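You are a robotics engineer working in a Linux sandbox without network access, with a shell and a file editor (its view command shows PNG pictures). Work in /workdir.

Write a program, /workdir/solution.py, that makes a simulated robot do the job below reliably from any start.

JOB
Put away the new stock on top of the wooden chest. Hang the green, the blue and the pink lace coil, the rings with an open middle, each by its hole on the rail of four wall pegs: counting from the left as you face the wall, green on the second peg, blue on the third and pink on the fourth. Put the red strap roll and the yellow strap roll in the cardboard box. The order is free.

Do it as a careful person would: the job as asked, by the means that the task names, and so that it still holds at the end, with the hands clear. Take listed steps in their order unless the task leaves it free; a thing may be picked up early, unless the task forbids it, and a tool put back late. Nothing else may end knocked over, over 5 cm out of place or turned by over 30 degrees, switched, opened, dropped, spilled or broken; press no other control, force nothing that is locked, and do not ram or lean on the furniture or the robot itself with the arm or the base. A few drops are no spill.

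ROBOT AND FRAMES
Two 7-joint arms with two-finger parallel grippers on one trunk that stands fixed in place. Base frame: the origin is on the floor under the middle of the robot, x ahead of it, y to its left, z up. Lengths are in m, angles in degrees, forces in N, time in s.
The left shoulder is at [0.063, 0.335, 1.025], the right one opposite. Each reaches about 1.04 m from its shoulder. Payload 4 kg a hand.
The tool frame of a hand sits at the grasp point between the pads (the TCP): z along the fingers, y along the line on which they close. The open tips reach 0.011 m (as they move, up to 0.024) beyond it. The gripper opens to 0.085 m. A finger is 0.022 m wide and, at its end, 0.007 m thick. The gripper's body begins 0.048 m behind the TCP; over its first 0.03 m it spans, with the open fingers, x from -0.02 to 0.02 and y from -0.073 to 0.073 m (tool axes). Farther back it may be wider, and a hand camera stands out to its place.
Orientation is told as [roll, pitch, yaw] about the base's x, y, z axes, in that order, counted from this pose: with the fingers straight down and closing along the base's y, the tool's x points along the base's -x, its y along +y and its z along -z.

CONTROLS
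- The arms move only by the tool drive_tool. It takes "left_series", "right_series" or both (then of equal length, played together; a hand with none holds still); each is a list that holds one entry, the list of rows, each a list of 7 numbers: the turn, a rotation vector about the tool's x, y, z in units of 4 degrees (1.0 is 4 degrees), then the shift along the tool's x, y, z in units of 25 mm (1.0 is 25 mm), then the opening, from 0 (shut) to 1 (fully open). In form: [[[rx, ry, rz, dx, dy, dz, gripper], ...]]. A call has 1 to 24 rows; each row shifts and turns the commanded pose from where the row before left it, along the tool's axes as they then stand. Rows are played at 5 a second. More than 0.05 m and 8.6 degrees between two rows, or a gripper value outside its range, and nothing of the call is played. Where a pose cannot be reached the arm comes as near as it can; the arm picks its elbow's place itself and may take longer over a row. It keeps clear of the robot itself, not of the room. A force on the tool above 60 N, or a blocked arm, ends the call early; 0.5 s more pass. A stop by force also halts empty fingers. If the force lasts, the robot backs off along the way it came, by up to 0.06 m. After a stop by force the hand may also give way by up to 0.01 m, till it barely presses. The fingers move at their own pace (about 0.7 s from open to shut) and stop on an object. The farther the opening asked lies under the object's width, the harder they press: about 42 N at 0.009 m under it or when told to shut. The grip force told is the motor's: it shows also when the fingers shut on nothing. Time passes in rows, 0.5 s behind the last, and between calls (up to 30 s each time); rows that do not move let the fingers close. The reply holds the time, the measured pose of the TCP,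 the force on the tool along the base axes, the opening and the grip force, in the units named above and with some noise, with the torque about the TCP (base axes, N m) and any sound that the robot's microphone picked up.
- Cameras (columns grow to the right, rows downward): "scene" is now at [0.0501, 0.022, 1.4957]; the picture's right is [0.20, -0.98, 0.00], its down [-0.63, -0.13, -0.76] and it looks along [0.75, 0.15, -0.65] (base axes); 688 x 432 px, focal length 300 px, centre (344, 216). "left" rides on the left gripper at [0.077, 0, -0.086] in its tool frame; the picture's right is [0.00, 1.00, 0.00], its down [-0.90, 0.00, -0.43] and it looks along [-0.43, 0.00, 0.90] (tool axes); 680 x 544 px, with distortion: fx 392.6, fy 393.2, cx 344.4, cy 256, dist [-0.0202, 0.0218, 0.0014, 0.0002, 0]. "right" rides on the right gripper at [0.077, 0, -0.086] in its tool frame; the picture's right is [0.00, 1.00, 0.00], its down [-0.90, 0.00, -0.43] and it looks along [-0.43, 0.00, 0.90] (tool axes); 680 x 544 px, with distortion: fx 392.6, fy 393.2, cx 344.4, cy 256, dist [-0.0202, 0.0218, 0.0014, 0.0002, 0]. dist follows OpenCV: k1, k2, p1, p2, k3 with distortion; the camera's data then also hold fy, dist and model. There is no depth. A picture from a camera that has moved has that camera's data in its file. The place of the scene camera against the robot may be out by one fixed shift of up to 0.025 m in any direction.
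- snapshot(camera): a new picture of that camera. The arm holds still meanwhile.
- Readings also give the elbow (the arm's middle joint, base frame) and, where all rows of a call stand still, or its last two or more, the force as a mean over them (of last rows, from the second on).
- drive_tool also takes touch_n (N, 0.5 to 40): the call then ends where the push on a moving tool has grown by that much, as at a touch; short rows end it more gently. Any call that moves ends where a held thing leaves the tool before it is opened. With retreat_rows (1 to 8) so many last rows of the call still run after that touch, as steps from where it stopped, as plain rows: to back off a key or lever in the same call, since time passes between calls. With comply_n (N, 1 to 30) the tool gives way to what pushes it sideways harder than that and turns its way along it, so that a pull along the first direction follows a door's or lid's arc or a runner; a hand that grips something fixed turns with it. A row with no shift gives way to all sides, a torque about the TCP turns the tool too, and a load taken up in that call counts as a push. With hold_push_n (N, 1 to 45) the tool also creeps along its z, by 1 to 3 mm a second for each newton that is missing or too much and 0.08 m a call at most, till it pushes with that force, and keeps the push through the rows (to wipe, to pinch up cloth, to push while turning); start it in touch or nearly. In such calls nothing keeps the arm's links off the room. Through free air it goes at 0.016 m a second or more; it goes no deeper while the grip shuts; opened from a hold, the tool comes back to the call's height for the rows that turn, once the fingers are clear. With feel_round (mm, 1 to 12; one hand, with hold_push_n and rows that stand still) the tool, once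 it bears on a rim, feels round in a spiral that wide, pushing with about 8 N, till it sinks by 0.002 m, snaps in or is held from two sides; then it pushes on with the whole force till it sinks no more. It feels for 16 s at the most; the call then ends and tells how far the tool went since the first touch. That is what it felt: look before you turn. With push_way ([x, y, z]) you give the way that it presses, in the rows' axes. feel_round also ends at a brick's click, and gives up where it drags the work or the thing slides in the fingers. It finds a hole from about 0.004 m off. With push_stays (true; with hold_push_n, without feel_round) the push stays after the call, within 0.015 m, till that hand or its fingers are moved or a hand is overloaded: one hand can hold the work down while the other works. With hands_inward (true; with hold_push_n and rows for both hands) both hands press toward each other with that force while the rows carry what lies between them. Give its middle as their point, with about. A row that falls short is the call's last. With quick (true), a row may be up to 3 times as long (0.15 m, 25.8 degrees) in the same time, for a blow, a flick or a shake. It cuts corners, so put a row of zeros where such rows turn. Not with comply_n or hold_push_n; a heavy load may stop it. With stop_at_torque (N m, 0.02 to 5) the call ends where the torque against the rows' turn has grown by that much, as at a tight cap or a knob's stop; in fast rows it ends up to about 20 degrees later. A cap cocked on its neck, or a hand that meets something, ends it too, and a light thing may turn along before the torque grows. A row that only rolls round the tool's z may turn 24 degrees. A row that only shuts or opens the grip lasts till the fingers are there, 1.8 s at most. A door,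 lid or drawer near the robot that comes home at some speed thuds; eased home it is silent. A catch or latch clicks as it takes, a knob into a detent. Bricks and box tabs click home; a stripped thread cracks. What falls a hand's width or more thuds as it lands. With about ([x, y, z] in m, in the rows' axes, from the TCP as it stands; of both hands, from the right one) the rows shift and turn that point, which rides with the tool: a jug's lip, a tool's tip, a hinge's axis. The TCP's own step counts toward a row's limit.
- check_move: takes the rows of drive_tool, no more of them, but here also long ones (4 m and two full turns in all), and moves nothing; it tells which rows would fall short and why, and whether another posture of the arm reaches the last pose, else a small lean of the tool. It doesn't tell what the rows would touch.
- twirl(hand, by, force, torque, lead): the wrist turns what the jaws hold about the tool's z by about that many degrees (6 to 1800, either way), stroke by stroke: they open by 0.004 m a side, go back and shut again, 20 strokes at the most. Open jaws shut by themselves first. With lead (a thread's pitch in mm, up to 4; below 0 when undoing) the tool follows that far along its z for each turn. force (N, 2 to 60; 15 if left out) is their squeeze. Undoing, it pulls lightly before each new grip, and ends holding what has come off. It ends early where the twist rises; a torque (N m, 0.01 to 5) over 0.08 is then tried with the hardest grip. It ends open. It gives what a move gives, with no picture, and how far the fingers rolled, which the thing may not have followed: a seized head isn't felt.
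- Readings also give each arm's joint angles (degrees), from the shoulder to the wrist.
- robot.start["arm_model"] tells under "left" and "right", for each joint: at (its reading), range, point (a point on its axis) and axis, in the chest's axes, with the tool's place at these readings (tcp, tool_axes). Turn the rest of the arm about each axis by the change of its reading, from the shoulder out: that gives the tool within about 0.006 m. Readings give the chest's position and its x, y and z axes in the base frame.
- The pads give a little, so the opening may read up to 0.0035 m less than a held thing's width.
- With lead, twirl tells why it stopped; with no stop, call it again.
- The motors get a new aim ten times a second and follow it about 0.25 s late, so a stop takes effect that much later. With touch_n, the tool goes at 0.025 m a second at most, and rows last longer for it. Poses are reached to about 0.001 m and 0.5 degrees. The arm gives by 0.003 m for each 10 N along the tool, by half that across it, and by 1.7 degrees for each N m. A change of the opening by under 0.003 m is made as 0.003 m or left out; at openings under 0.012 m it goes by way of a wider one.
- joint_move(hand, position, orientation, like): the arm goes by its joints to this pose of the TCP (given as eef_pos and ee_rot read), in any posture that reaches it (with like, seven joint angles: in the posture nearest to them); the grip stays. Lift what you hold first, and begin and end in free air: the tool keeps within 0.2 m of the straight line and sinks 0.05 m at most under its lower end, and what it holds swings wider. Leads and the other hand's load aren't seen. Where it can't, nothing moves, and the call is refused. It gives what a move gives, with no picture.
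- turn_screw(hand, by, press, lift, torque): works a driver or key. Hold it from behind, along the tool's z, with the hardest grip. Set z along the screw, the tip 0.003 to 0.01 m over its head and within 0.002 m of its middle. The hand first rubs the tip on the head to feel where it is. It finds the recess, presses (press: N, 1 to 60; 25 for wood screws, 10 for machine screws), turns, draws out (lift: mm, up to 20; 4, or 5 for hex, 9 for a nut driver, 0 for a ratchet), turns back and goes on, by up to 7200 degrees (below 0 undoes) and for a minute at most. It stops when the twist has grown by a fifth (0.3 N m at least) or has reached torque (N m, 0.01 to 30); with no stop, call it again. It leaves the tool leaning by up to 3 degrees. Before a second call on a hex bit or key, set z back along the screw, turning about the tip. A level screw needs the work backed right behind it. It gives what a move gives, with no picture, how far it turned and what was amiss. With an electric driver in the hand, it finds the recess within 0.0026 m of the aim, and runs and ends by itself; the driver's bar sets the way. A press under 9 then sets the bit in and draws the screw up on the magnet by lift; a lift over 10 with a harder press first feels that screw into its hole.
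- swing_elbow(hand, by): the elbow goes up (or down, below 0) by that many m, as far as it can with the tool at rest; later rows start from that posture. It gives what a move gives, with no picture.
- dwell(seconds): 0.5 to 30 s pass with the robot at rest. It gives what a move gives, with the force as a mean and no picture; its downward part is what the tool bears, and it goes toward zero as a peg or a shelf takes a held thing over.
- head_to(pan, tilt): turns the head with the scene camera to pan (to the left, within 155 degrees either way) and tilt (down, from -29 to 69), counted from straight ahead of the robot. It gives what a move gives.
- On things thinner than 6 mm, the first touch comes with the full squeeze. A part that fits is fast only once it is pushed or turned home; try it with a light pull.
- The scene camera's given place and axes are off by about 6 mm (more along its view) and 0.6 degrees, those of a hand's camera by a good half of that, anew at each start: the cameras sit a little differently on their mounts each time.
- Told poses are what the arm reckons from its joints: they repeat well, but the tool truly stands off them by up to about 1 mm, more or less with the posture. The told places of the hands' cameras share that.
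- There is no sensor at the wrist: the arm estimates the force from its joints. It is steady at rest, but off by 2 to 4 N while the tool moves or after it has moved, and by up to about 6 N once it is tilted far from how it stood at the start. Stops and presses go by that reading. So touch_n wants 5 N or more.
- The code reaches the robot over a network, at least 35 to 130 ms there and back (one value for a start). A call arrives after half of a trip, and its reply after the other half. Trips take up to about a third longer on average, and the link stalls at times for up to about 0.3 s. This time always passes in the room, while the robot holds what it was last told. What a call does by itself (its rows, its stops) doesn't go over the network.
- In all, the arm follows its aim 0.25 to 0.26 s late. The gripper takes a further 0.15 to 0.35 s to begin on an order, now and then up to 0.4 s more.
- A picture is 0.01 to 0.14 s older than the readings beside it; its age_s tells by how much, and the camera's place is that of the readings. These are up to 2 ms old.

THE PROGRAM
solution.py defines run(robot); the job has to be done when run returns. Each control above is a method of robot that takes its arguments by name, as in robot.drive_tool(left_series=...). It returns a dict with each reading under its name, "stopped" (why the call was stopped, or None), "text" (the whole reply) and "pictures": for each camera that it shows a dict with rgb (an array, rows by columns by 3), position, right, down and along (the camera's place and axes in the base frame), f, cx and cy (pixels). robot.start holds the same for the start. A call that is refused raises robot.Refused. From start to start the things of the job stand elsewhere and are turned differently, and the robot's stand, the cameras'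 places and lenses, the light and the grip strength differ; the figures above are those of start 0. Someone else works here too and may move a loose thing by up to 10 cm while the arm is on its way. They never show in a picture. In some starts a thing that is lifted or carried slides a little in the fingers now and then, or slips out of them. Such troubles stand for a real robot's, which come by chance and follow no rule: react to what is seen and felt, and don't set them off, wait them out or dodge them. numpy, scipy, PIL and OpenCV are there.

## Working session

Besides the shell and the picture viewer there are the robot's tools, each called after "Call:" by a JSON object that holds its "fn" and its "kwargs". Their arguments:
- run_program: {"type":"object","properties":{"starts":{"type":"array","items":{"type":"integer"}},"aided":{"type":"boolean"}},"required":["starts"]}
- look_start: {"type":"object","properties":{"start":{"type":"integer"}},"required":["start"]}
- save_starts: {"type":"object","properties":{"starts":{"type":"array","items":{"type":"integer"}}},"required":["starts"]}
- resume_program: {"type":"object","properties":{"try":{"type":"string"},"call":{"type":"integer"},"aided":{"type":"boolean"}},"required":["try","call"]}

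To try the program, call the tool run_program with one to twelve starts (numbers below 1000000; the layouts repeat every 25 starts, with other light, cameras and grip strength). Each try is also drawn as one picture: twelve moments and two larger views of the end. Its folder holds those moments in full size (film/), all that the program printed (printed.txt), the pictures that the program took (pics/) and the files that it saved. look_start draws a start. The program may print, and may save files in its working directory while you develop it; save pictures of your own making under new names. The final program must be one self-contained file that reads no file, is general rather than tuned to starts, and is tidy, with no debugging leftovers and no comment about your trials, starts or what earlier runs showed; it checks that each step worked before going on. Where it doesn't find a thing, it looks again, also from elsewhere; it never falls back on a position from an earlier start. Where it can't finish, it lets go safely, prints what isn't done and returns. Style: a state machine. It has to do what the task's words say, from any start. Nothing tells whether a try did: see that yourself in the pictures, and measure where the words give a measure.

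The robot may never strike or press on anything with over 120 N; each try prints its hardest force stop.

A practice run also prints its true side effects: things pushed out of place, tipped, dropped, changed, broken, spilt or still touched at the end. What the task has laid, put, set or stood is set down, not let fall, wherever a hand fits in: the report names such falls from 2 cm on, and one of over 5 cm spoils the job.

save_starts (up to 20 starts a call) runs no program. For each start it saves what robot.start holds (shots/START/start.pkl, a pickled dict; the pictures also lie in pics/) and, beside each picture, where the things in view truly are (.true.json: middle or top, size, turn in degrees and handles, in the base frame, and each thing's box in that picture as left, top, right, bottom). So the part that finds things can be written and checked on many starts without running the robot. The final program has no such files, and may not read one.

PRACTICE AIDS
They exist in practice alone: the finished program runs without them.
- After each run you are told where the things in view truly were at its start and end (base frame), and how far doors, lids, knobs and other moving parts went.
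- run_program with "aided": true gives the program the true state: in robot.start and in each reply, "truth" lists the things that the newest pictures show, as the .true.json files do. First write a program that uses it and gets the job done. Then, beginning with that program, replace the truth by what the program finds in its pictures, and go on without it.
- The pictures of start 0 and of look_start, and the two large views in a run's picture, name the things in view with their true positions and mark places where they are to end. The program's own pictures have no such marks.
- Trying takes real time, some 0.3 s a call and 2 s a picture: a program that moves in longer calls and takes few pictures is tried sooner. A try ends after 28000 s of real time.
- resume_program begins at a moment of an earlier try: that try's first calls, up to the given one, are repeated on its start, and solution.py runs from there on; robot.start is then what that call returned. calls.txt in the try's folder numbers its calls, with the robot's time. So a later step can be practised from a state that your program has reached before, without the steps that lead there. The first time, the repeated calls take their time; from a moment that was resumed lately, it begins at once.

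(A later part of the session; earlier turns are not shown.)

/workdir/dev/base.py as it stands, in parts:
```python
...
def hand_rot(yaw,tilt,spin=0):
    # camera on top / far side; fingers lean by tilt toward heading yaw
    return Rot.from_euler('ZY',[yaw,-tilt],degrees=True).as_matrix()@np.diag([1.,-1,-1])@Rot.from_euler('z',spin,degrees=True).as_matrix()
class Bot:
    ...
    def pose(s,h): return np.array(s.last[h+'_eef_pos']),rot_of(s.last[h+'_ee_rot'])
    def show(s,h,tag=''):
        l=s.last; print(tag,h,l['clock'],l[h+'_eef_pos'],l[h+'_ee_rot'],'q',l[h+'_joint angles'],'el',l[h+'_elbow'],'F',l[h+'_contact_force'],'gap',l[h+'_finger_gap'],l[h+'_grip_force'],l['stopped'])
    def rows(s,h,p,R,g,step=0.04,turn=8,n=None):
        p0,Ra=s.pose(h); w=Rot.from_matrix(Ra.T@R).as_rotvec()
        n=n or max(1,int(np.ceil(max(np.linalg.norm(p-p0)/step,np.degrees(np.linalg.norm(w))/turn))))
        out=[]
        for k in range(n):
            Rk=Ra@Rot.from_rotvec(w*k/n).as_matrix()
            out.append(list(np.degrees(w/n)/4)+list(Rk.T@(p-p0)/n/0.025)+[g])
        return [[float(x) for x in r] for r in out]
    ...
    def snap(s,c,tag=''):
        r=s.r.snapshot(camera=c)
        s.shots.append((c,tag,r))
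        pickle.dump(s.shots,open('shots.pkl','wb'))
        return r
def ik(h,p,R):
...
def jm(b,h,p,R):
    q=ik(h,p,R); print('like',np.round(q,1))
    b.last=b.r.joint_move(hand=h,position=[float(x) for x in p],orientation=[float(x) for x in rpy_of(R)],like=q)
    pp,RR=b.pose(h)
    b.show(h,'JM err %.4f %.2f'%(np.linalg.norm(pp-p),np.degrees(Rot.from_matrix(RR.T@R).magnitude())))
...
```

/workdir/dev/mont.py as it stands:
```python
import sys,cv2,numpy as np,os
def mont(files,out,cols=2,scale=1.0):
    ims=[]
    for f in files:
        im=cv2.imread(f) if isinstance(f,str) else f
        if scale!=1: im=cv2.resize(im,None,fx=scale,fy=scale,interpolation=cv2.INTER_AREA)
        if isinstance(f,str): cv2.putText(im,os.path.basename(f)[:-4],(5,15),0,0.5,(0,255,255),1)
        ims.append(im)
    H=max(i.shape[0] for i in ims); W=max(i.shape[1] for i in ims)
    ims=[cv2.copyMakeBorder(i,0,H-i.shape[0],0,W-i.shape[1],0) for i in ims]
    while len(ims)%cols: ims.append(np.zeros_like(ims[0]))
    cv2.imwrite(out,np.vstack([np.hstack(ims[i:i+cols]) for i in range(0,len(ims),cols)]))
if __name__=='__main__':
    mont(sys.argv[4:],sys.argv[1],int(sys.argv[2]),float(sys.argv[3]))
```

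```bash
cd /workdir; cut -c1-330 runs/004_start1/printed.txt | head -50; ls runs/004_start1/pics | grep png; P=runs/004_start1/pics; python3 dev/mont.py pics/m0.png 3 0.7 $(ls $P/*right.png | tail -n +2)
```

```text
like [ -0.  -13.3   0.  108.6   0.   74.6   0. ]
JM err 0.0004 0.33 left 8.1 [0.33, 0.3304, 1.0998] [-0.2, 10.0, 179.7] q [-2.1, -13.3, -1.4, 108.7, -0.2, 74.6, 1.0] el [-0.037, 0.332, 1.4341] F [1.0, 0.3, 0.7] gap 0.0851 0.1 None
like [  0.  -13.3   0.  108.6  -0.   74.6  -0. ]
JM err 0.0002 0.22 right 16.2 [0.3301, -0.33, 1.0998] [0.0, 9.8, 179.9] q [-2.3, -13.1, -1.5, 108.5, -0.5, 74.8, 0.8] el [-0.0351, -0.3311, 1.4351] F [1.9, 1.8, -0.4] gap 0.0851 0.0 None
, 0.45, -0.04]
right_finger_gap: 0.0851
right_grip_force: 0.0
right_joint angles: [-2.3, -13.1, -1.5, 108.5, -0.5, 74.8, 0.8]
right_elbow: [-0.0351, -0.3311, 1.4351]
chest position: [0.0001, -0.0001, 1.0247]
chest axes: [[1.0, 0.0, 0.0], [0.0, 1.0, 0.0], [0.0, 0.0, 1.0]]
head pan, tilt: [-1.9, 41.1]
like [20.6 31.1  0.  78.3  0.  70.6 41.4]
JM err 0.0007 0.10 right 20.2 [0.5407, -0.1487, 0.9715] [0.0, 0.0, -118.1] q [19.2, 31.1, -2.1, 78.2, 1.1, 70.6, 40.5] el [0.2671, -0.2629, 1.3851] F [0.0, 0.3, 0.7] gap 0.0851 0.1 None
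{'name': 'lace coil', 'centre': [0.541, -0.149, 0.871], 'size': [0.085, 0.076, 0.021], 'yaw': 62.0, 'tilt': 0, 'foot_top_z': [0.86, 0.881]}
err 0.0006 0.20 pics [] right 24.9 [0.5414, -0.1495, 0.911] [0.0, 0.0, -118.2] q [19.0, 34.6, -2.3, 84.1, 1.4, 61.3, 40.3] el [0.2879, -0.2569, 1.371] F [0.8, 1.2, 0.9] gap 0.0851 0.1 None
err 0.0010 0.32 pics [] right 27.2 [0.5408, -0.1494, 0.8781] [-0.1, 0.0, -117.7] q [18.9, 36.9, -2.5, 86.7, 1.7, 56.4, 40.4] el [0.301, -0.2529, 1.3611] F [-0.4, 0.3, 2.3] gap 0.0851 0.0 None
]
right joints allow a turn about the tool's z of: [260.0, -180.0]
chest position: [0.0001, -0.0001, 1.0247]
chest axes: [[1.0, 0.0, 0.0], [0.0, 1.0, 0.0], [0.0, 0.0, 1.0]]
head pan, tilt: [0.1, 35.0]
hold right 29.1 [0.5413, -0.149, 0.8808] [-0.3, 0.1, -117.7] q [18.7, 36.8, -2.6, 86.3, 1.5, 57.0, 40.7] el [0.3001, -0.2542, 1.3619] F [0.2, -0.2, 5.6] gap 0.0747 38.5 None
err 0.0028 0.37 pics [] right 30.9 [0.5395, -0.1485, 0.9687] [0.3, 0.1, -117.8] q [20.1, 30.9, -1.0, 79.1, 0.8, 69.7, 41.0] el [0.265, -0.2609, 1.386] F [-0.3, 1.1, 0.4] gap 0.0729 42.0 None
[{'name': 'lace coil', 'centre': [0.513, 0.051, 0.871], 'size': [0.084, 0.076, 0.022], 'yaw': -13.0, 'tilt': 0, 'foot_top_z': [0.86, 0.882]}, {'name': 'lace coil', 'centre': [0.493, 0.204, 0.871], 'size': [0.077, 0.069, 0.023], 'yaw': 1.0, 'tilt': 0, 'foot_top_z': [0.86, 0.883]}, {'name': 'lace coil', 'centre': [0.537, -0.148, 0
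like [ 18.1  12.4   0.  120.2 -29.9 -38.1  21.8]
JM err 0.0005 0.23 right 37.2 [0.6721, -0.2301, 1.1802] [0.4, 81.8, -179.7] q [18.4, 12.3, 0.6, 120.1, -30.1, -37.6, 21.9] el [0.146, -0.3069, 1.4359] F [1.6, -2.6, 0.3] gap 0.0729 42.3 None
[{'name': 'lace coil', 'centre': [0.513, 0.051, 0.871], 'size': [0.084, 0.076, 0.022], 'yaw': -13.0, 'tilt': 0, 'foot_top_z': [0.86, 0.882]}, {'name': 'lace coil', 'centre': [0.493, 0.204, 0.871], 'size': [0.077, 0.069, 0.023], 'yaw': 1.0, 'tilt': 0, 'foot_top_z': [0.86, 0.883]}, {'name': 'lace coil', 'centre': [0.684, -0.227, 1
err 0.0002 0.32 pics [] right 38.5 [0.7614, -0.2301, 1.1673] [0.2, 82.3, -179.9] q [14.9, 23.3, 1.1, 106.8, -24.7, -34.7, 18.4] el [0.2219, -0.2919, 1.411] F [1.2, -3.1, 0.2] gap 0.0729 42.5 None
err 0.0010 0.32 pics [] right 42.5 [0.8273, -0.2293, 1.158] [-0.3, 81.9, 180.0] q [13.1, 30.9, 1.7, 95.0, -23.2, -29.5, 17.9] el [0.272, -0.286, 1.3859] F [3.2, -3.0, -1.5] gap 0.0725 41.8 None
err 0.0092 0.22 pics [] right 46.4 [0.8267, -0.2302, 1.1472] [-0.3, 82.1, 179.9] q [12.7, 31.9, 1.1, 96.0, -22.1, -31.6, 16.8] el [0.278, -0.2861, 1.382] F [1.9, -2.1, 1.4] gap 0.0725 41.9 stopped in row 16 (right hand): the force on the tool changed by as much as was asked; the commanded pose now lies on the row's line, as far 
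.0, 1.0]]
head pan, tilt: [0.1, 35.0]
stopped in row 16 (right hand): the force on the tool changed by as much as was asked; the commanded pose now lies on the row's line, as far along as the tool got
hold right 47.7 [0.827, -0.2292, 1.1468] [-0.3, 82.1, 179.9] q [12.8, 31.9, 1.2, 95.9, -22.3, -31.6, 17.0] el [0.278, -0.2861, 1.382] F [0.6, -1.3, 1.5] gap 0.0851 0.0 None
err 0.0018 0.37 pics [] right 50.9 [0.7064, -0.2305, 1.1649] [-0.4, 81.7, 179.4] q [17.3, 17.5, 1.3, 116.1, -26.8, -38.0, 18.9] el [0.183, -0.2969, 1.4261] F [1.9, -0.9, -0.2] gap 0.0851 0.1 None
[{'name': 'lace coil', 'centre': [0.513, 0.051, 0.871], 'size': [0.084, 0.076, 0.022], 'yaw': -13.0, 'tilt': 0, 'foot_top_z': [0.86, 0.882]}, {'name': 'lace coil', 'centre': [0.493, 0.204, 0.871], 'size': [0.077, 0.069, 0.023], 'yaw': 1.0, 'tilt': 0, 'foot_top_z': [0.86, 0.883]}, {'name': 'lace coil', 'centre': [0.845, -0.23, 1.
like [  0.  -13.3   0.  108.6  -0.   74.6  -0. ]
JM err 0.0002 0.18 right 57.5 [0.3301, -0.3299, 1.0999] [-0.1, 9.9, -179.9] q [1.8, -13.3, 1.7, 108.7, 0.3, 74.7, 0.0] el [-0.0361, -0.3378, 1.434] F [0.6, 0.9, 1.4] gap 0.0851 0.2 None
like [ 16.2  23.1   0.   91.5  -0.   65.4 -17.2]
JM err 0.0006 0.10 left 59.9 [0.4928, 0.2035, 0.9708] [-0.1, 0.0, -179.0] q [15.4, 23.2, -1.1, 91.5, 0.6, 65.3, -17.7] el [0.2209, 0.291, 1.4119] F [-0.2, 0.5, 1.3] gap 0.0851 0.1 None
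{'name': 'lace coil', 'centre': [0.493, 0.204, 0.871], 'size': [0.077, 0.069, 0.023], 'yaw': 1.0, 'tilt': 0, 'foot_top_z': [0.86, 0.883]}
err 0.0002 0.14 pics [] left 64.5 [0.4931, 0.2041, 0.9111] [-0.1, 0.1, -179.0] q [15.3, 27.2, -1.1, 97.4, 0.7, 55.4, -17.8] el [0.247, 0.2839, 1.3989] F [1.2, 0.0, 1.0] gap 0.0851 0.1 None
err 0.0003 0.14 pics [] left 66.9 [0.4932, 0.2041, 0.8788] [-0.1, 0.1, -179.0] q [15.4, 29.9, -1.1, 100.0, 0.8, 50.1, -17.9] el [0.2628, 0.28, 1.39] F [-0.3, 0.4, 1.6] gap 0.0851 0.1 None
4]
left joints allow a turn about the tool's z of: [250.0, -220.0]
chest position: [0.0001, -0.0001, 1.0247]
chest axes: [[1.0, 0.0, 0.0], [0.0, 1.0, 0.0], [0.0, 0.0, 1.0]]
head pan, tilt: [0.1, 35.0]
hold left 68.7 [0.4928, 0.2045, 0.8787] [0.2, 0.1, -179.0] q [15.0, 29.8, -1.2, 100.2, 0.5, 49.9, -17.4] el [0.263, 0.281, 1.3899] F [-1.2, -0.5, 1.6] gap 0.0684 42.5 None
000_left.png
000_right.png
000_scene.png
006_scene.png
010_right.png
015_right.png
017_right.png
020_right.png
022_right.png
025_right.png
027_right.png
030_right.png
032_right.png
038_left.png
043_left.png
045_left.png
```

View /workdir/pics/m0.png

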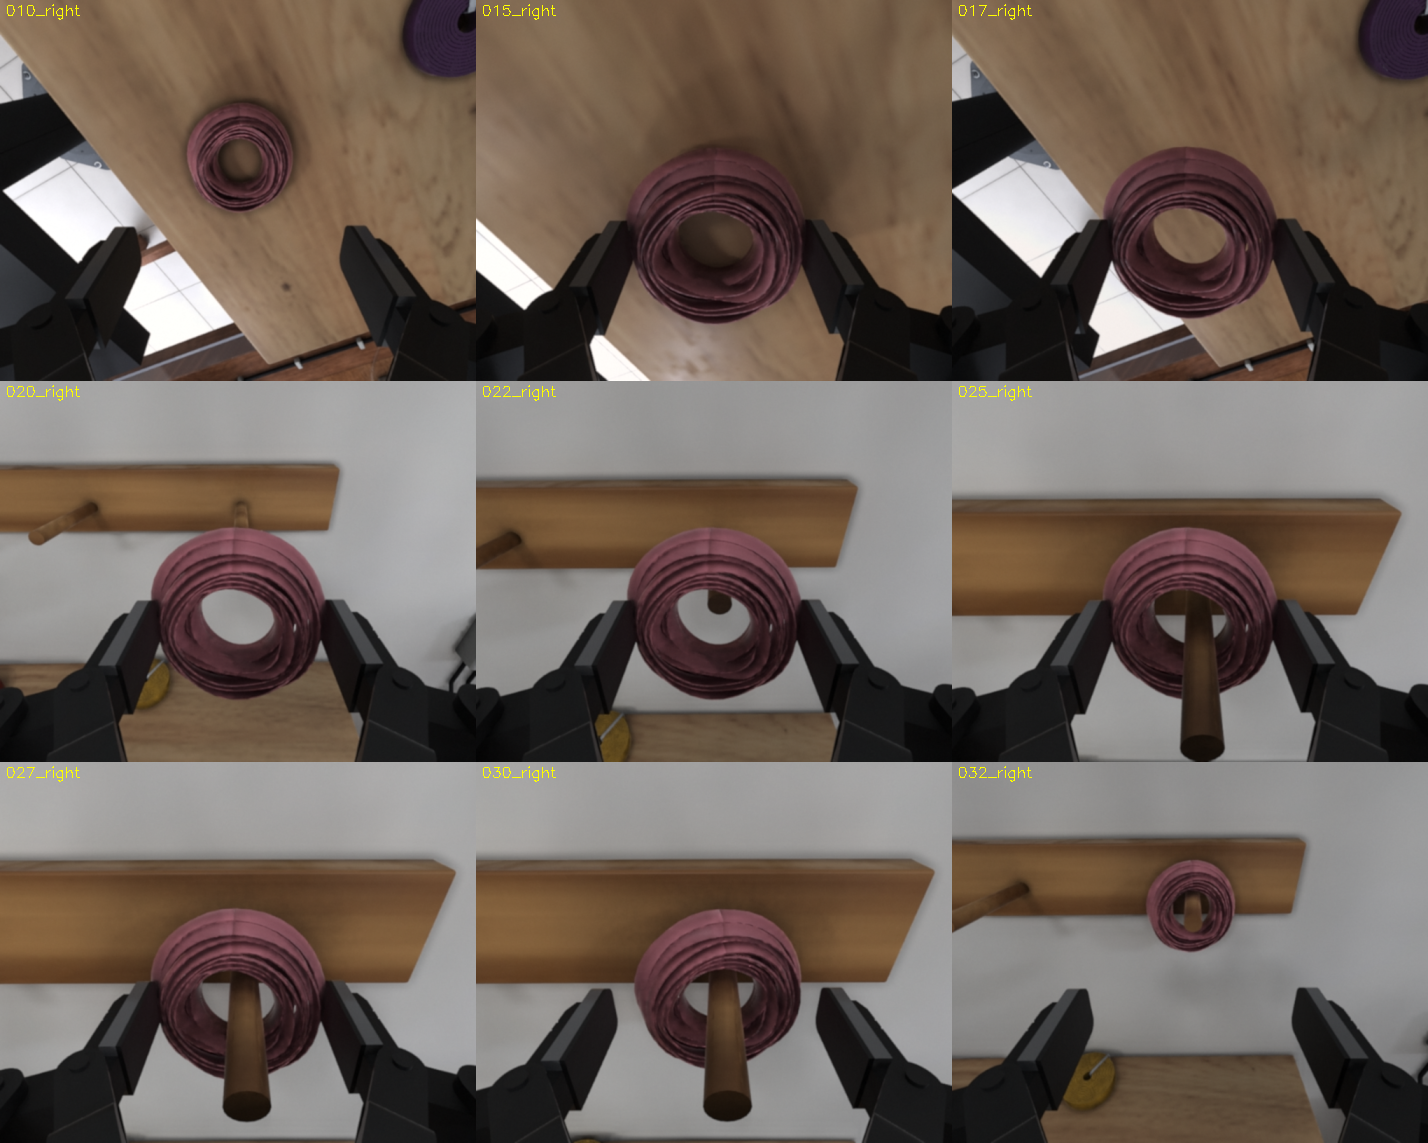

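```bash
cd /workdir; tail -4 runs/004_start1/calls.txt; cat dev/base.py > solution.py; cat >> solution.py <<'EOF'
def run(robot):
    b=Bot(robot); h='left'; b.grip[h]=0
    b.last=robot.dwell(seconds=0.5)
    p0,R0_=b.pose(h)
    R=hand_rot(0,82)
    r=robot.check_move(left_series=[b.rows(h,np.array([0.672,0.09,1.18]),R,0)]); print(r['text'],r.keys())
    for p,y,t in (([0.672,0.09,1.18],0,82),([0.672,0.09,1.18],-15,82),([0.72,0.09,1.18],0,82),([0.672,0.2,1.18],0,82),([0.672,0.09,1.1],0,82),([0.672,0.09,1.18],0,60),([0.672,0.09,1.18],0,30)):
        try:
            jm(b,h,np.array(p),hand_rot(y,t))
        except robot.Refused as e:
            print('refused',p,y,t,e); continue
        try:
            jm(b,h,np.array([0.672,0.09,1.18]),R)
        except robot.Refused as e:
            print('refused second',e)
        try:
            jm(b,h,p0,R0_)
        except robot.Refused as e:
            print('refused back',e)
EOF
```

```text
32 68.7 s drive_tool
33 68.7 s snapshot
34 70.0 s drive_tool
35 70.0 s snapshot
```

Call:
{"fn": "resume_program", "kwargs": {"try": "runs/004_start1", "call": 34}}

```text
start 1: the program ran to its end; ended at 161 s after 21 calls; force stops 0; side effects: none; picture: runs/005_start1/film.png
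truly, at the start (base frame, m): lace coil middle [0.513, 0.051, 0.871], turned -13.0 degrees; third coil peg top [0.835, -0.07, 1.162], turned -90.0 degrees; lace coil middle [0.493, 0.204, 0.871], turned 1.0 degrees; second coil peg top [0.835, 0.09, 1.162], turned -90.0 degrees; lace coil middle [0.541, -0.149, 0.871], turned 62.0 degrees; fourth coil peg top [0.835, -0.23, 1.162], turned -90.0 degrees; wide strap roll middle [0.831, 0.169, 0.869], turned 162.0 degrees; order box middle [0.603, 0.345, 0.885], turned -7.0 degrees; wide strap roll middle [0.854, -0.081, 0.869], turned -32.0 degrees
truly, at the end (base frame, m): lace coil middle [0.513, 0.051, 0.871], turned -13.0 degrees; third coil peg top [0.835, -0.07, 1.162], turned -90.0 degrees; lace coil middle [0.76, 0.033, 0.871], turned 11.0 degrees; second coil peg top [0.835, 0.09, 1.162], turned -90.0 degrees; lace coil middle [0.845, -0.23, 1.142], turned 6.0 degrees; fourth coil peg top [0.835, -0.23, 1.162], turned -90.0 degrees; wide strap roll middle [0.831, 0.169, 0.869], turned 162.0 degrees; order box middle [0.603, 0.345, 0.885], turned -7.0 degrees; wide strap roll middle [0.854, -0.081, 0.869], turned -32.0 degrees; top stock chest drawer middle [0.607, 0.01, 0.732], slid to 0.0 (shut 0.0, open 0.343); narrow strap roll middle [0.7, -0.133, 0.866], turned 78.0 degrees
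truly, parts that move: top stock chest drawer slides from 0 (shut) to 343 (open) mm: 0 at the start, 0 to 0 on the way, 0 at the end; second stock chest drawer slides from 0 (shut) to 343 (open) mm: 0 at the start, 0 to 0 on the way, 0 at the end
, 0.0894, 1.1799] [0.3, 82.1, -180.0] q [37.1, 20.0, -1.0, 109.0, -57.5, -46.2, 41.6] el [0.1781, 0.2479, 1.4199] F [-1.8, -0.5, 1.2] gap 0.0 33.4 None
like [ 16.4  23.3   0.   91.3   0.2  65.6 -17.5]
JM err 0.0003 0.25 left 113.7 [0.4932, 0.2034, 0.9709] [-0.1, 0.0, -178.8] q [17.4, 23.2, 1.7, 91.5, -0.6, 65.4, -16.8] el [0.2201, 0.2849, 1.412] F [0.3, 0.8, 0.1] gap 0.0 33.3 None
like [ 38.2  28.4   0.  114.8 -48.6 -54.7  27. ]
JM err 0.0004 0.22 left 120.4 [0.672, 0.0904, 1.1001] [0.6, 82.0, -179.2] q [38.9, 28.4, 1.2, 114.8, -48.6, -54.2, 26.5] el [0.2191, 0.2081, 1.3949] F [-0.2, -1.4, 0.8] gap 0.0 33.2 None
like [ 38.2  20.    0.  108.9 -58.2 -46.1  41.9]
JM err 0.0002 0.15 left 122.0 [0.6719, 0.0901, 1.1799] [0.3, 81.9, -179.6] q [38.3, 19.9, 0.4, 108.9, -58.2, -45.9, 41.8] el [0.1761, 0.2449, 1.42] F [-1.2, -1.6, 0.0] gap 0.0 33.2 None
like [ 16.4  23.3   0.   91.3   0.2  65.6 -17.5]
JM err 0.0005 0.22 left 128.3 [0.4931, 0.2038, 0.971] [-0.2, 0.0, -179.2] q [17.2, 23.1, 1.4, 91.5, -0.4, 65.4, -16.5] el [0.2201, 0.2861, 1.4119] F [-1.2, -0.9, -0.1] gap 0.0 33.7 None
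like [ 34.9  16.5   0.   90.8  61.7  34.2 -76.2]
JM err 0.0007 0.25 left 132.2 [0.6725, 0.0895, 1.1799] [0.4, 60.0, -179.5] q [36.2, 16.5, 1.9, 90.7, 60.8, 33.7, -75.8] el [0.1601, 0.264, 1.4281] F [-1.2, -0.8, 0.5] gap 0.0 33.5 None
like [ 38.2  20.    0.  108.9 -58.2 -46.1  41.9]
JM err 0.0005 0.29 left 138.9 [0.6717, 0.0904, 1.1801] [1.6, 82.0, -178.6] q [38.7, 19.8, 1.1, 109.2, -57.3, -45.4, 40.8] el [0.1751, 0.245, 1.421] F [-0.7, -1.6, 0.9] gap 0.0 33.5 None
like [ 16.4  23.3   0.   91.3   0.2  65.6 -17.5]
JM err 0.0005 0.14 left 145.3 [0.4933, 0.2036, 0.9717] [-0.1, -0.1, -178.9] q [16.4, 23.2, 0.4, 91.4, -0.1, 65.5, -17.1] el [0.2201, 0.288, 1.4121] F [-0.6, -1.8, -0.3] gap 0.0 33.7 None
like [ 27.7  29.5   0.   50.   14.   73.9 -28.4]
JM err 0.0006 0.33 left 147.9 [0.6723, 0.0905, 1.1799] [-0.2, 29.8, -179.9] q [28.3, 29.7, 1.5, 49.5, 13.1, 74.3, -27.9] el [0.246, 0.236, 1.3901] F [1.4, -0.3, -1.2] gap 0.0 33.7 None
like [ 38.2  20.    0.  108.9 -58.2 -46.1  41.9]
JM err 0.0007 0.28 left 154.7 [0.6724, 0.0894, 1.1802] [1.2, 81.8, -178.9] q [37.9, 19.9, -0.1, 108.7, -58.3, -45.6, 42.1] el [0.1761, 0.246, 1.4201] F [-0.5, -1.8, 1.4] gap 0.0 33.6 None
like [ 16.4  23.3   0.   91.3   0.2  65.6 -17.5]
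JM err 0.0007 0.22 left 161.0 [0.4934, 0.2038, 0.9707] [-0.2, -0.2, -178.8] q [17.3, 23.3, 1.7, 91.3, -0.6, 65.6, -16.7] el [0.2209, 0.285, 1.411] F [0.0, -0.8, -0.2] gap 0.0 33.7 None
```

```bash
cd /workdir; cut -c1-260 runs/005_start1/printed.txt | head -24
```

```text
every row is in reach dict_keys(['stopped', 'text', 'every row is in reach', 'pictures'])
like [ 38.2  20.    0.  108.9 -58.2 -46.1  41.9]
refused [0.672, 0.09, 1.18] 0 82 it found no way there; nothing moved
like [ 27.   16.1   0.  114.8 -21.2 -34.6  16. ]
JM err 0.0121 2.19 left 76.8 [0.673, 0.0866, 1.1684] [0.1, 80.0, 164.2] q [26.8, 16.6, 0.4, 114.4, -19.5, -32.3, 14.7] el [0.1701, 0.2811, 1.4282] F [-1.2, -1.9, 0.7] gap 0.0181 1.5 stopped (left hand): the held thing left the tool; the commanded pose is now t
like [ 38.2  20.    0.  108.9 -58.2 -46.1  41.9]
JM err 0.0010 0.21 left 79.5 [0.6724, 0.0894, 1.1793] [-1.1, 82.1, 178.8] q [38.0, 20.1, 0.0, 108.9, -57.7, -46.0, 41.6] el [0.1771, 0.2451, 1.4201] F [-0.3, -1.5, 0.9] gap 0.0 33.7 None
like [ 16.4  23.3   0.   91.3   0.2  65.6 -17.5]
JM err 0.0006 0.22 left 85.8 [0.4934, 0.2038, 0.9716] [-0.1, -0.1, -178.8] q [17.1, 23.2, 1.4, 91.4, -0.5, 65.6, -16.8] el [0.22, 0.286, 1.4122] F [0.5, -0.9, -0.2] gap 0.0 33.4 None
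like [ 34.2  24.3   0.  101.8 -56.4 -41.9  42.8]
JM err 0.0004 0.26 left 92.0 [0.7199, 0.0904, 1.1801] [1.2, 82.2, -178.8] q [35.4, 24.3, 1.9, 102.0, -55.7, -41.4, 41.4] el [0.204, 0.234, 1.4079] F [0.4, -3.1, 0.0] gap 0.0 33.1 None
like [ 38.2  20.    0.  108.9 -58.2 -46.1  41.9]
JM err 0.0003 0.22 left 93.1 [0.6717, 0.0899, 1.18] [1.3, 82.1, -178.8] q [38.6, 20.0, 0.8, 109.1, -57.6, -45.9, 41.0] el [0.176, 0.245, 1.42] F [-0.8, -1.2, 0.1] gap 0.0 33.4 None
like [ 16.4  23.3   0.   91.3   0.2  65.6 -17.5]
JM err 0.0003 0.22 left 99.4 [0.4935, 0.2034, 0.9713] [-0.1, -0.1, -179.2] q [16.7, 23.3, 0.8, 91.2, -0.3, 65.6, -16.6] el [0.2211, 0.287, 1.411] F [-0.2, 0.1, 0.0] gap 0.0 33.2 None
like [ 23.1  13.6   0.  118.5 -37.4 -39.7  27.1]
JM err 0.0005 0.15 left 105.5 [0.6721, 0.1999, 1.1805] [0.3, 82.1, -179.8] q [23.2, 13.5, 0.6, 118.7, -36.5, -39.6, 26.2] el [0.1529, 0.296, 1.434] F [-0.1, -2.2, -0.1] gap 0.0 33.4 None
like [ 38.2  20.    0.  108.9 -58.2 -46.1  41.9]
JM err 0.0006 0.32 left 107.3 [0.6718, 0.0894, 1.1799] [0.3, 82.1, -180.0] q [37.1, 20.0, -1.0, 109.0, -57.5, -46.2, 41.6] el [0.1781, 0.2479, 1.4199] F [-1.8, -0.5, 1.2] gap 0.0 33.4 None
like [ 16.4  23.3   0.   91.3   0.2  65.6 -17.5]
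JM err 0.0003 0.25 left 113.7 [0.4932, 0.2034, 0.9709] [-0.1, 0.0, -178.8] q [17.4, 23.2, 1.7, 91.5, -0.6, 65.4, -16.8] el [0.2201, 0.2849, 1.412] F [0.3, 0.8, 0.1] gap 0.0 33.3 None
like [ 38.2  28.4   0.  114.8 -48.6 -54.7  27. ]
JM err 0.0004 0.22 left 120.4 [0.672, 0.0904, 1.1001] [0.6, 82.0, -179.2] q [38.9, 28.4, 1.2, 114.8, -48.6, -54.2, 26.5] el [0.2191, 0.2081, 1.3949] F [-0.2, -1.4, 0.8] gap 0.0 33.2 None
like [ 38.2  20.    0.  108.9 -58.2 -46.1  41.9]
```

View /workdir/runs/005_start1/film.png

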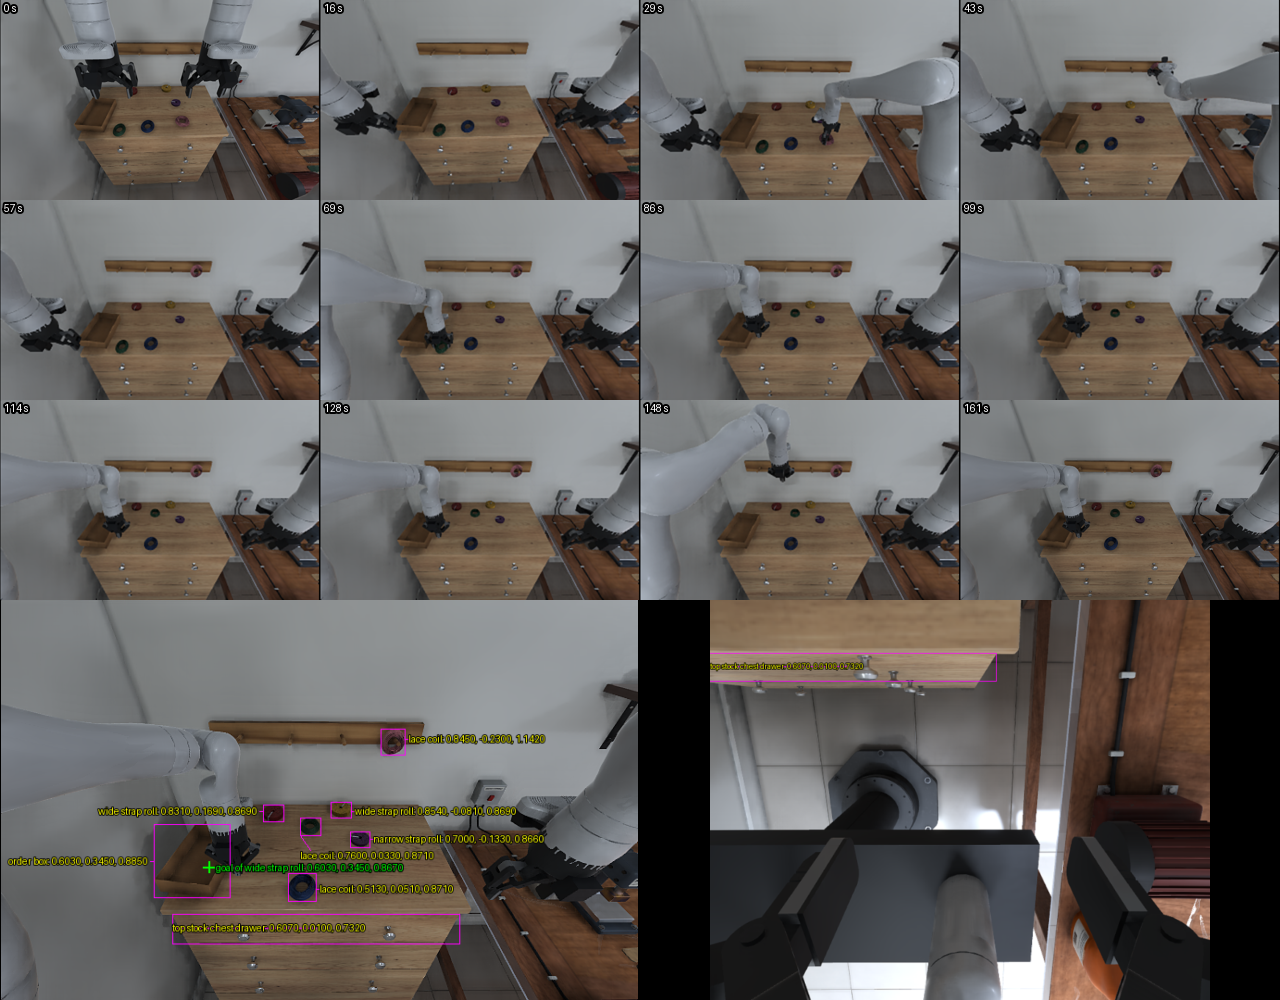

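```bash
cd /workdir; cat >> dev/base.py <<'EOF'
def fk(h,q):
    s=1 if h=='left' else -1
    q=np.radians(q)
    Rz=lambda a:Rot.from_euler('z',a).as_matrix(); Ry=lambda a:Rot.from_euler('y',a).as_matrix()
    A=Rz(-s*q[0])@Ry(q[1]); B=A@Rz(s*q[2])@Ry(q[3]); C=B@Rz(s*q[4])@Ry(q[5])@Rz(s*q[6])
    return np.array([0.06,0.33*s,1.0246])+A[:,2]*0.4208+B[:,2]*0.3143+C[:,2]*0.3095, C@np.diag([-1.,-1,1])
def follow(b,h,poses):
    p,R=b.pose(h); rows=[]
    for pn,Rn in poses:
        rows.append([float(x) for x in list(np.degrees(Rot.from_matrix(R.T@Rn).as_rotvec())/4)+list(R.T@(pn-p)/0.025)+[b.grip[h]]]); p,R=pn,Rn
    b.last=b.r.drive_tool(**{h+'_series':[rows]})
    pp,RR=b.pose(h)
    b.show(h,'err %.4f %.2f'%(np.linalg.norm(pp-p),np.degrees(Rot.from_matrix(RR.T@R).magnitude())))
EOF
cat dev/base.py > solution.py; cat >> solution.py <<'EOF'
def run(robot):
    b=Bot(robot); h='left'; b.grip[h]=0
    b.last=robot.dwell(seconds=0.5)
    p0,R0_=b.pose(h)
    R=hand_rot(0,82)
    for rep in range(2):
      for p,RR in (([0.672,0.09,1.18],R),(p0,R0_)):
        q0=np.array(b.last[h+'_joint angles']); q1=np.array(ik(h,p,RR))
        print(q0,q1,fk(h,q0)[0]-b.pose(h)[0])
        P=[fk(h,q0+(q1-q0)*t) for t in np.linspace(0,1,25)[1:]]
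        for i in range(0,24,8):
            follow(b,h,P[i:i+8]); print('   want',np.round(q0+(q1-q0)*(i+8)/24,1))
            r=b.snap(h)
            pp,Rr=b.pose(h)
            print('   in hand',[np.round(Rr.T@(np.array(t['centre'])-pp),4) for t in r['truth'] if t['name']=='lace coil' and t['size'][0]<0.08])
EOF
```

```text
(no output)
```

Call:
{"fn": "resume_program", "kwargs": {"try": "runs/004_start1", "call": 34, "aided": true}}

```text
start 1: the program crashed; ended at 81 s after 12 calls; force stops 0; side effects: none; picture: runs/006_start1/film.png
truly, at the start (base frame, m): lace coil middle [0.513, 0.051, 0.871], turned -13.0 degrees; third coil peg top [0.835, -0.07, 1.162], turned -90.0 degrees; lace coil middle [0.493, 0.204, 0.871], turned 1.0 degrees; second coil peg top [0.835, 0.09, 1.162], turned -90.0 degrees; lace coil middle [0.541, -0.149, 0.871], turned 62.0 degrees; fourth coil peg top [0.835, -0.23, 1.162], turned -90.0 degrees; wide strap roll middle [0.831, 0.169, 0.869], turned 162.0 degrees; order box middle [0.603, 0.345, 0.885], turned -7.0 degrees; wide strap roll middle [0.854, -0.081, 0.869], turned -32.0 degrees
truly, at the end (base frame, m): lace coil middle [0.513, 0.051, 0.871], turned -13.0 degrees; third coil peg top [0.835, -0.07, 1.162], turned -90.0 degrees; lace coil middle [0.791, -0.051, 0.87], turned 88.0 degrees; second coil peg top [0.835, 0.09, 1.162], turned -90.0 degrees; lace coil middle [0.845, -0.23, 1.142], turned 6.0 degrees; fourth coil peg top [0.835, -0.23, 1.162], turned -90.0 degrees; wide strap roll middle [0.831, 0.169, 0.869], turned 162.0 degrees; order box middle [0.603, 0.345, 0.885], turned -7.0 degrees; wide strap roll middle [0.856, -0.082, 0.869], turned -31.0 degrees;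 narrow strap roll middle [0.7, -0.133, 0.866], turned 78.0 degrees; top stock chest drawer middle [0.607, 0.01, 0.732], slid to 0.0 (shut 0.0, open 0.343)
truly, parts that move: top stock chest drawer slides from 0 (shut) to 343 (open) mm: 0 at the start, 0 to 0 on the way, 0 at the end
651949e-03 7.20721795e-05]
err 0.0012 0.29 left 73.3 [0.5931, 0.0452, 1.0069] [18.5, 30.2, 173.6] q [14.6, 22.8, -11.9, 96.9, -9.7, 27.3, -5.4] el [0.2181, 0.2951, 1.4132] F [-0.6, -0.3, 0.1] gap 0.0681 41.9 None
   want [ 22.9  22.2  -0.8  97.1 -19.   28.4   2.2]
   in hand [array([-0.0003, -0.0004,  0.0069])]
err 0.0013 0.30 left 75.6 [0.664, 0.002, 1.1007] [24.5, 59.8, -177.2] q [39.2, 21.1, 11.6, 103.0, -10.0, -6.4, -8.9] el [0.1819, 0.2381, 1.4171] F [-1.2, -0.5, 0.0] gap 0.0681 42.0 None
   want [ 30.5  21.1  -0.4 103.  -38.6  -8.8  22.1]
   in hand [array([0.0006, 0.0003, 0.0072])]
err 0.0009 0.36 left 77.9 [0.6718, 0.0907, 1.1795] [-0.1, 82.2, -179.8] q [80.2, 28.6, 59.6, 110.4, -47.0, -25.4, 15.2] el [0.1041, 0.128, 1.392] F [-1.6, -2.5, 0.0] gap 0.0681 42.2 None
   want [ 38.2  20.    0.  108.9 -58.2 -46.1  41.9]
   in hand [array([0.0005, 0.0007, 0.0072])]
[ 80.2  28.6  59.6 110.4 -47.  -25.4  15.2] [ 16.40104101  23.26686595   0.          91.26172474   0.17668833
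  65.62674689 -17.47400031] [-0.00716329  0.00807572  0.00491542]
err 0.0014 0.36 left 80.2 [0.6516, 0.0668, 1.0349] [9.6, 51.1, 179.8] q [59.8, 25.6, 40.8, 105.4, -37.7, 4.9, 11.3] el [0.159, 0.173, 1.402] F [0.5, -0.9, 0.7] gap 0.0681 42.1 None
   want [ 58.9  26.8  39.7 104.  -31.3   4.9   4.3]
   in hand [array([-0.0013, -0.0008,  0.0093])]
err 0.0991 25.24 left 81.2 [0.6472, 0.0684, 1.0226] [9.0, 47.9, 179.4] q [59.9, 26.5, 42.1, 104.3, -37.4, 9.1, 10.5] el [0.162, 0.1681, 1.399] F [0.2, -2.3, 0.2] gap 0.0229 2.0 stopped in row 1 (left hand): the held thing left the tool; the commanded pose is now the measured one
   want [ 37.7  25.   19.9  97.6 -15.5  35.3  -6.6]
   in hand [array([-0.016 ,  0.0836,  0.2258])]
Traceback (most recent call last):
  File "solution.py", line 79, in run
    follow(b,h,P[i:i+8]); print('   want',np.round(q0+(q1-q0)*(i+8)/24,1))
    ~~~~~~^^^^^^^^^^^^^^
  File "solution.py", line 65, in follow
    b.last=b.r.drive_tool(**{h+'_series':[rows]})
           ~~~~~~~~~~~~~~^^^^^^^^^^^^^^^^^^^^^^^^
Refused: row 1 steps farther than a row can; nothing moved
```

```bash
cd /workdir; cut -c1-260 runs/006_start1/printed.txt | head -44
```

```text
[ 15.3  23.3  -1.2  91.2   0.6  65.6 -17.7] [ 38.15198867  19.96015223   0.         108.86488091 -58.16639247
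 -46.05814232  41.94251422] [1.03407309e-03 1.39651949e-03 7.20721795e-05]
err 0.0012 0.29 left 73.3 [0.5931, 0.0452, 1.0069] [18.5, 30.2, 173.6] q [14.6, 22.8, -11.9, 96.9, -9.7, 27.3, -5.4] el [0.2181, 0.2951, 1.4132] F [-0.6, -0.3, 0.1] gap 0.0681 41.9 None
   want [ 22.9  22.2  -0.8  97.1 -19.   28.4   2.2]
   in hand [array([-0.0003, -0.0004,  0.0069])]
err 0.0013 0.30 left 75.6 [0.664, 0.002, 1.1007] [24.5, 59.8, -177.2] q [39.2, 21.1, 11.6, 103.0, -10.0, -6.4, -8.9] el [0.1819, 0.2381, 1.4171] F [-1.2, -0.5, 0.0] gap 0.0681 42.0 None
   want [ 30.5  21.1  -0.4 103.  -38.6  -8.8  22.1]
   in hand [array([0.0006, 0.0003, 0.0072])]
err 0.0009 0.36 left 77.9 [0.6718, 0.0907, 1.1795] [-0.1, 82.2, -179.8] q [80.2, 28.6, 59.6, 110.4, -47.0, -25.4, 15.2] el [0.1041, 0.128, 1.392] F [-1.6, -2.5, 0.0] gap 0.0681 42.2 None
   want [ 38.2  20.    0.  108.9 -58.2 -46.1  41.9]
   in hand [array([0.0005, 0.0007, 0.0072])]
[ 80.2  28.6  59.6 110.4 -47.  -25.4  15.2] [ 16.40104101  23.26686595   0.          91.26172474   0.17668833
  65.62674689 -17.47400031] [-0.00716329  0.00807572  0.00491542]
err 0.0014 0.36 left 80.2 [0.6516, 0.0668, 1.0349] [9.6, 51.1, 179.8] q [59.8, 25.6, 40.8, 105.4, -37.7, 4.9, 11.3] el [0.159, 0.173, 1.402] F [0.5, -0.9, 0.7] gap 0.0681 42.1 None
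   want [ 58.9  26.8  39.7 104.  -31.3   4.9   4.3]
   in hand [array([-0.0013, -0.0008,  0.0093])]
err 0.0991 25.24 left 81.2 [0.6472, 0.0684, 1.0226] [9.0, 47.9, 179.4] q [59.9, 26.5, 42.1, 104.3, -37.4, 9.1, 10.5] el [0.162, 0.1681, 1.399] F [0.2, -2.3, 0.2] gap 0.0229 2.0 stopped in row 1 (left hand): the held thing left the tool; the commanded pose is n
   want [ 37.7  25.   19.9  97.6 -15.5  35.3  -6.6]
   in hand [array([-0.016 ,  0.0836,  0.2258])]
Traceback (most recent call last):
  File "solution.py", line 79, in run
    follow(b,h,P[i:i+8]); print('   want',np.round(q0+(q1-q0)*(i+8)/24,1))
    ~~~~~~^^^^^^^^^^^^^^
  File "solution.py", line 65, in follow
    b.last=b.r.drive_tool(**{h+'_series':[rows]})
           ~~~~~~~~~~~~~~^^^^^^^^^^^^^^^^^^^^^^^^
Refused: row 1 steps farther than a row can; nothing moved
```

```bash
cd /workdir; sed -n 8,16p runs/004_start1/calls.txt; cat dev/base.py > solution.py; cat >> solution.py <<'EOF'
def run(robot):
    b=Bot(robot); h='right'; b.grip[h]=0
    b.last=robot.dwell(seconds=0.5)
    A=(np.array([0.493,-0.204,0.971]),hand_rot(-1,0))
    jm(b,h,*A)
    for p,y,t in (([0.672,-0.09,1.18],0,82),([0.672,-0.09,1.18],0,82),([0.672,-0.05,1.18],0,82),([0.672,-0.09,1.18],-10,82),([0.672,-0.09,1.18],5,82),([0.672,-0.09,1.18],10,82),([0.672,-0.09,1.1],0,82),([0.672,-0.09,1.18],0,95)):
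        try:
            jm(b,h,np.array(p),hand_rot(y,t))
        except robot.Refused as e:
            print('refused',p,y,t,e); continue
        try:
            jm(b,h,*A)
        except robot.Refused as e:
            print('refused back',e)
EOF
```

```text
8 24.9 s drive_tool
9 27.2 s drive_tool
10 29.1 s drive_tool
11 29.2 s snapshot
12 30.9 s drive_tool
13 31.0 s snapshot
14 37.2 s joint_move
15 37.3 s snapshot
16 38.5 s drive_tool
```

Call:
{"fn": "resume_program", "kwargs": {"try": "runs/004_start1", "call": 12}}

```text
start 1: the program ran to its end; ended at 91 s after 14 calls; force stops 0; side effects: none; picture: runs/007_start1/film.png
truly, at the start (base frame, m): lace coil middle [0.513, 0.051, 0.871], turned -13.0 degrees; third coil peg top [0.835, -0.07, 1.162], turned -90.0 degrees; lace coil middle [0.493, 0.204, 0.871], turned 1.0 degrees; second coil peg top [0.835, 0.09, 1.162], turned -90.0 degrees; lace coil middle [0.541, -0.149, 0.871], turned 62.0 degrees; fourth coil peg top [0.835, -0.23, 1.162], turned -90.0 degrees; wide strap roll middle [0.831, 0.169, 0.869], turned 162.0 degrees; order box middle [0.603, 0.345, 0.885], turned -7.0 degrees; wide strap roll middle [0.854, -0.081, 0.869], turned -32.0 degrees
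truly, at the end (base frame, m): lace coil middle [0.513, 0.051, 0.871], turned -13.0 degrees; third coil peg top [0.835, -0.07, 1.162], turned -90.0 degrees; lace coil middle [0.493, 0.204, 0.871], turned 1.0 degrees; second coil peg top [0.835, 0.09, 1.162], turned -90.0 degrees; lace coil middle [0.484, -0.169, 0.871], turned 48.0 degrees; fourth coil peg top [0.835, -0.23, 1.162], turned -90.0 degrees; wide strap roll middle [0.831, 0.169, 0.869], turned 162.0 degrees; order box middle [0.603, 0.345, 0.885], turned -7.0 degrees; wide strap roll middle [0.854, -0.081, 0.869], turned -32.0 degrees; narrow strap roll middle [0.7, -0.133, 0.866], turned 78.0 degrees; top stock chest drawer middle [0.607, 0.01, 0.732], slid to 0.0 (shut 0.0, open 0.343)
truly, parts that move: top stock chest drawer slides from 0 (shut) to 343 (open) mm: 0 at the start, 0 to 0 on the way, 0 at the end; second stock chest drawer slides from 0 (shut) to 343 (open) mm: 0 at the start, 0 to 0 on the way, 0 at the end
.0, 1.7, 1.4] gap 0.0729 42.1 None
like [ 38.2  20.    0.  108.9 -58.2 -46.1  41.9]
refused [0.672, -0.09, 1.18] 0 82 it found no way there; nothing moved
like [ 38.2  20.    0.  108.9 -58.2 -46.1  41.9]
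refused [0.672, -0.09, 1.18] 0 82 it found no way there; nothing moved
like [ 42.5  22.9   0.  104.2 -63.8 -48.2  46.4]
refused [0.672, -0.05, 1.18] 0 82 it found no way there; nothing moved
like [ 43.4  24.3   0.  101.8 -73.5 -56.   51.5]
refused [0.672, -0.09, 1.18] -10 82 it found no way there; nothing moved
like [ 34.8  18.3   0.  111.5 -48.  -41.5  35.2]
JM err 0.0002 0.22 right 42.9 [0.6722, -0.0901, 1.1799] [-0.1, 81.9, -174.9] q [36.5, 18.2, 2.7, 111.6, -47.1, -40.4, 34.0] el [0.1691, -0.2559, 1.4238] F [1.1, -1.1, -0.5] gap 0.0725 41.5 None
like [ 16.2  23.1   0.   91.5  -0.   65.4 -17.2]
JM err 0.0003 0.22 right 49.9 [0.4928, -0.2038, 0.9711] [0.2, 0.1, 179.0] q [17.5, 23.1, 1.8, 91.6, -0.5, 65.3, -16.7] el [0.2189, -0.2849, 1.4121] F [0.0, -0.2, 0.3] gap 0.0725 41.6 None
like [ 31.1  17.    0.  113.5 -35.8 -37.5  26.7]
JM err 0.0005 0.20 right 56.1 [0.6721, -0.0896, 1.1798] [-0.1, 81.8, -170.1] q [31.9, 16.9, 1.3, 113.4, -35.5, -36.9, 26.2] el [0.167, -0.2699, 1.4271] F [1.3, -2.1, -2.8] gap 0.0725 41.6 None
like [ 16.2  23.1   0.   91.5  -0.   65.4 -17.2]
JM err 0.0003 0.22 right 62.2 [0.493, -0.2043, 0.9709] [0.0, 0.1, 178.8] q [17.3, 23.0, 1.8, 91.7, -0.8, 65.1, -16.5] el [0.2191, -0.286, 1.4119] F [0.4, 1.6, -0.3] gap 0.0725 41.8 None
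like [ 38.2  28.4   0.  114.8 -48.6 -54.7  27. ]
JM err 0.0004 0.26 right 69.6 [0.672, -0.0902, 1.1003] [-1.1, 81.9, 179.1] q [38.5, 28.2, 0.9, 115.0, -47.9, -54.1, 26.2] el [0.219, -0.2099, 1.395] F [2.0, -0.7, -0.7] gap 0.0725 41.1 None
like [ 16.2  23.1   0.   91.5  -0.   65.4 -17.2]
JM err 0.0285 3.42 right 76.5 [0.5088, -0.1809, 0.9658] [0.3, 2.9, -179.2] q [19.3, 24.3, 0.4, 90.7, 1.2, 62.2, -18.6] el [0.225, -0.2779, 1.408] F [1.3, 1.0, 1.3] gap 0.0459 2.5 stopped (right hand): the held thing left the tool; the commanded pose is now the measured one
like [ 38.3  27.1   0.  114.5 -42.8 -65.3  25.1]
JM err 0.0005 0.33 right 83.6 [0.6724, -0.09, 1.1797] [-178.0, 85.2, 1.8] q [39.1, 27.0, 1.2, 114.4, -43.1, -64.7, 24.7] el [0.212, -0.213, 1.399] F [2.8, -2.8, -0.8] gap 0.0 31.9 None
like [ 16.2  23.1   0.   91.5  -0.   65.4 -17.2]
JM err 0.0007 0.32 right 90.9 [0.4934, -0.2043, 0.9705] [0.0, 0.3, 178.9] q [17.0, 22.9, 1.3, 91.9, -0.5, 64.8, -16.7] el [0.218, -0.287, 1.412] F [0.7, 0.0, 1.6] gap 0.0 32.7 None
```

```bash
cd /workdir; cut -c1-230 runs/007_start1/printed.txt | grep -v like | head -44
```

```text
JM err 0.0003 0.24 right 35.7 [0.493, -0.2037, 0.971] [0.1, 0.1, 179.2] q [17.2, 23.1, 1.4, 91.6, -0.5, 65.3, -16.5] el [0.2189, -0.286, 1.412] F [1.0, 1.7, 1.4] gap 0.0729 42.1 None
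refused [0.672, -0.09, 1.18] 0 82 it found no way there; nothing moved
refused [0.672, -0.09, 1.18] 0 82 it found no way there; nothing moved
refused [0.672, -0.05, 1.18] 0 82 it found no way there; nothing moved
refused [0.672, -0.09, 1.18] -10 82 it found no way there; nothing moved
JM err 0.0002 0.22 right 42.9 [0.6722, -0.0901, 1.1799] [-0.1, 81.9, -174.9] q [36.5, 18.2, 2.7, 111.6, -47.1, -40.4, 34.0] el [0.1691, -0.2559, 1.4238] F [1.1, -1.1, -0.5] gap 0.0725 41.5 None
JM err 0.0003 0.22 right 49.9 [0.4928, -0.2038, 0.9711] [0.2, 0.1, 179.0] q [17.5, 23.1, 1.8, 91.6, -0.5, 65.3, -16.7] el [0.2189, -0.2849, 1.4121] F [0.0, -0.2, 0.3] gap 0.0725 41.6 None
JM err 0.0005 0.20 right 56.1 [0.6721, -0.0896, 1.1798] [-0.1, 81.8, -170.1] q [31.9, 16.9, 1.3, 113.4, -35.5, -36.9, 26.2] el [0.167, -0.2699, 1.4271] F [1.3, -2.1, -2.8] gap 0.0725 41.6 None
JM err 0.0003 0.22 right 62.2 [0.493, -0.2043, 0.9709] [0.0, 0.1, 178.8] q [17.3, 23.0, 1.8, 91.7, -0.8, 65.1, -16.5] el [0.2191, -0.286, 1.4119] F [0.4, 1.6, -0.3] gap 0.0725 41.8 None
JM err 0.0004 0.26 right 69.6 [0.672, -0.0902, 1.1003] [-1.1, 81.9, 179.1] q [38.5, 28.2, 0.9, 115.0, -47.9, -54.1, 26.2] el [0.219, -0.2099, 1.395] F [2.0, -0.7, -0.7] gap 0.0725 41.1 None
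JM err 0.0285 3.42 right 76.5 [0.5088, -0.1809, 0.9658] [0.3, 2.9, -179.2] q [19.3, 24.3, 0.4, 90.7, 1.2, 62.2, -18.6] el [0.225, -0.2779, 1.408] F [1.3, 1.0, 1.3] gap 0.0459 2.5 stopped (right hand): the held thing left the tool;
JM err 0.0005 0.33 right 83.6 [0.6724, -0.09, 1.1797] [-178.0, 85.2, 1.8] q [39.1, 27.0, 1.2, 114.4, -43.1, -64.7, 24.7] el [0.212, -0.213, 1.399] F [2.8, -2.8, -0.8] gap 0.0 31.9 None
JM err 0.0007 0.32 right 90.9 [0.4934, -0.2043, 0.9705] [0.0, 0.3, 178.9] q [17.0, 22.9, 1.3, 91.9, -0.5, 64.8, -16.7] el [0.218, -0.287, 1.412] F [0.7, 0.0, 1.6] gap 0.0 32.7 None
```

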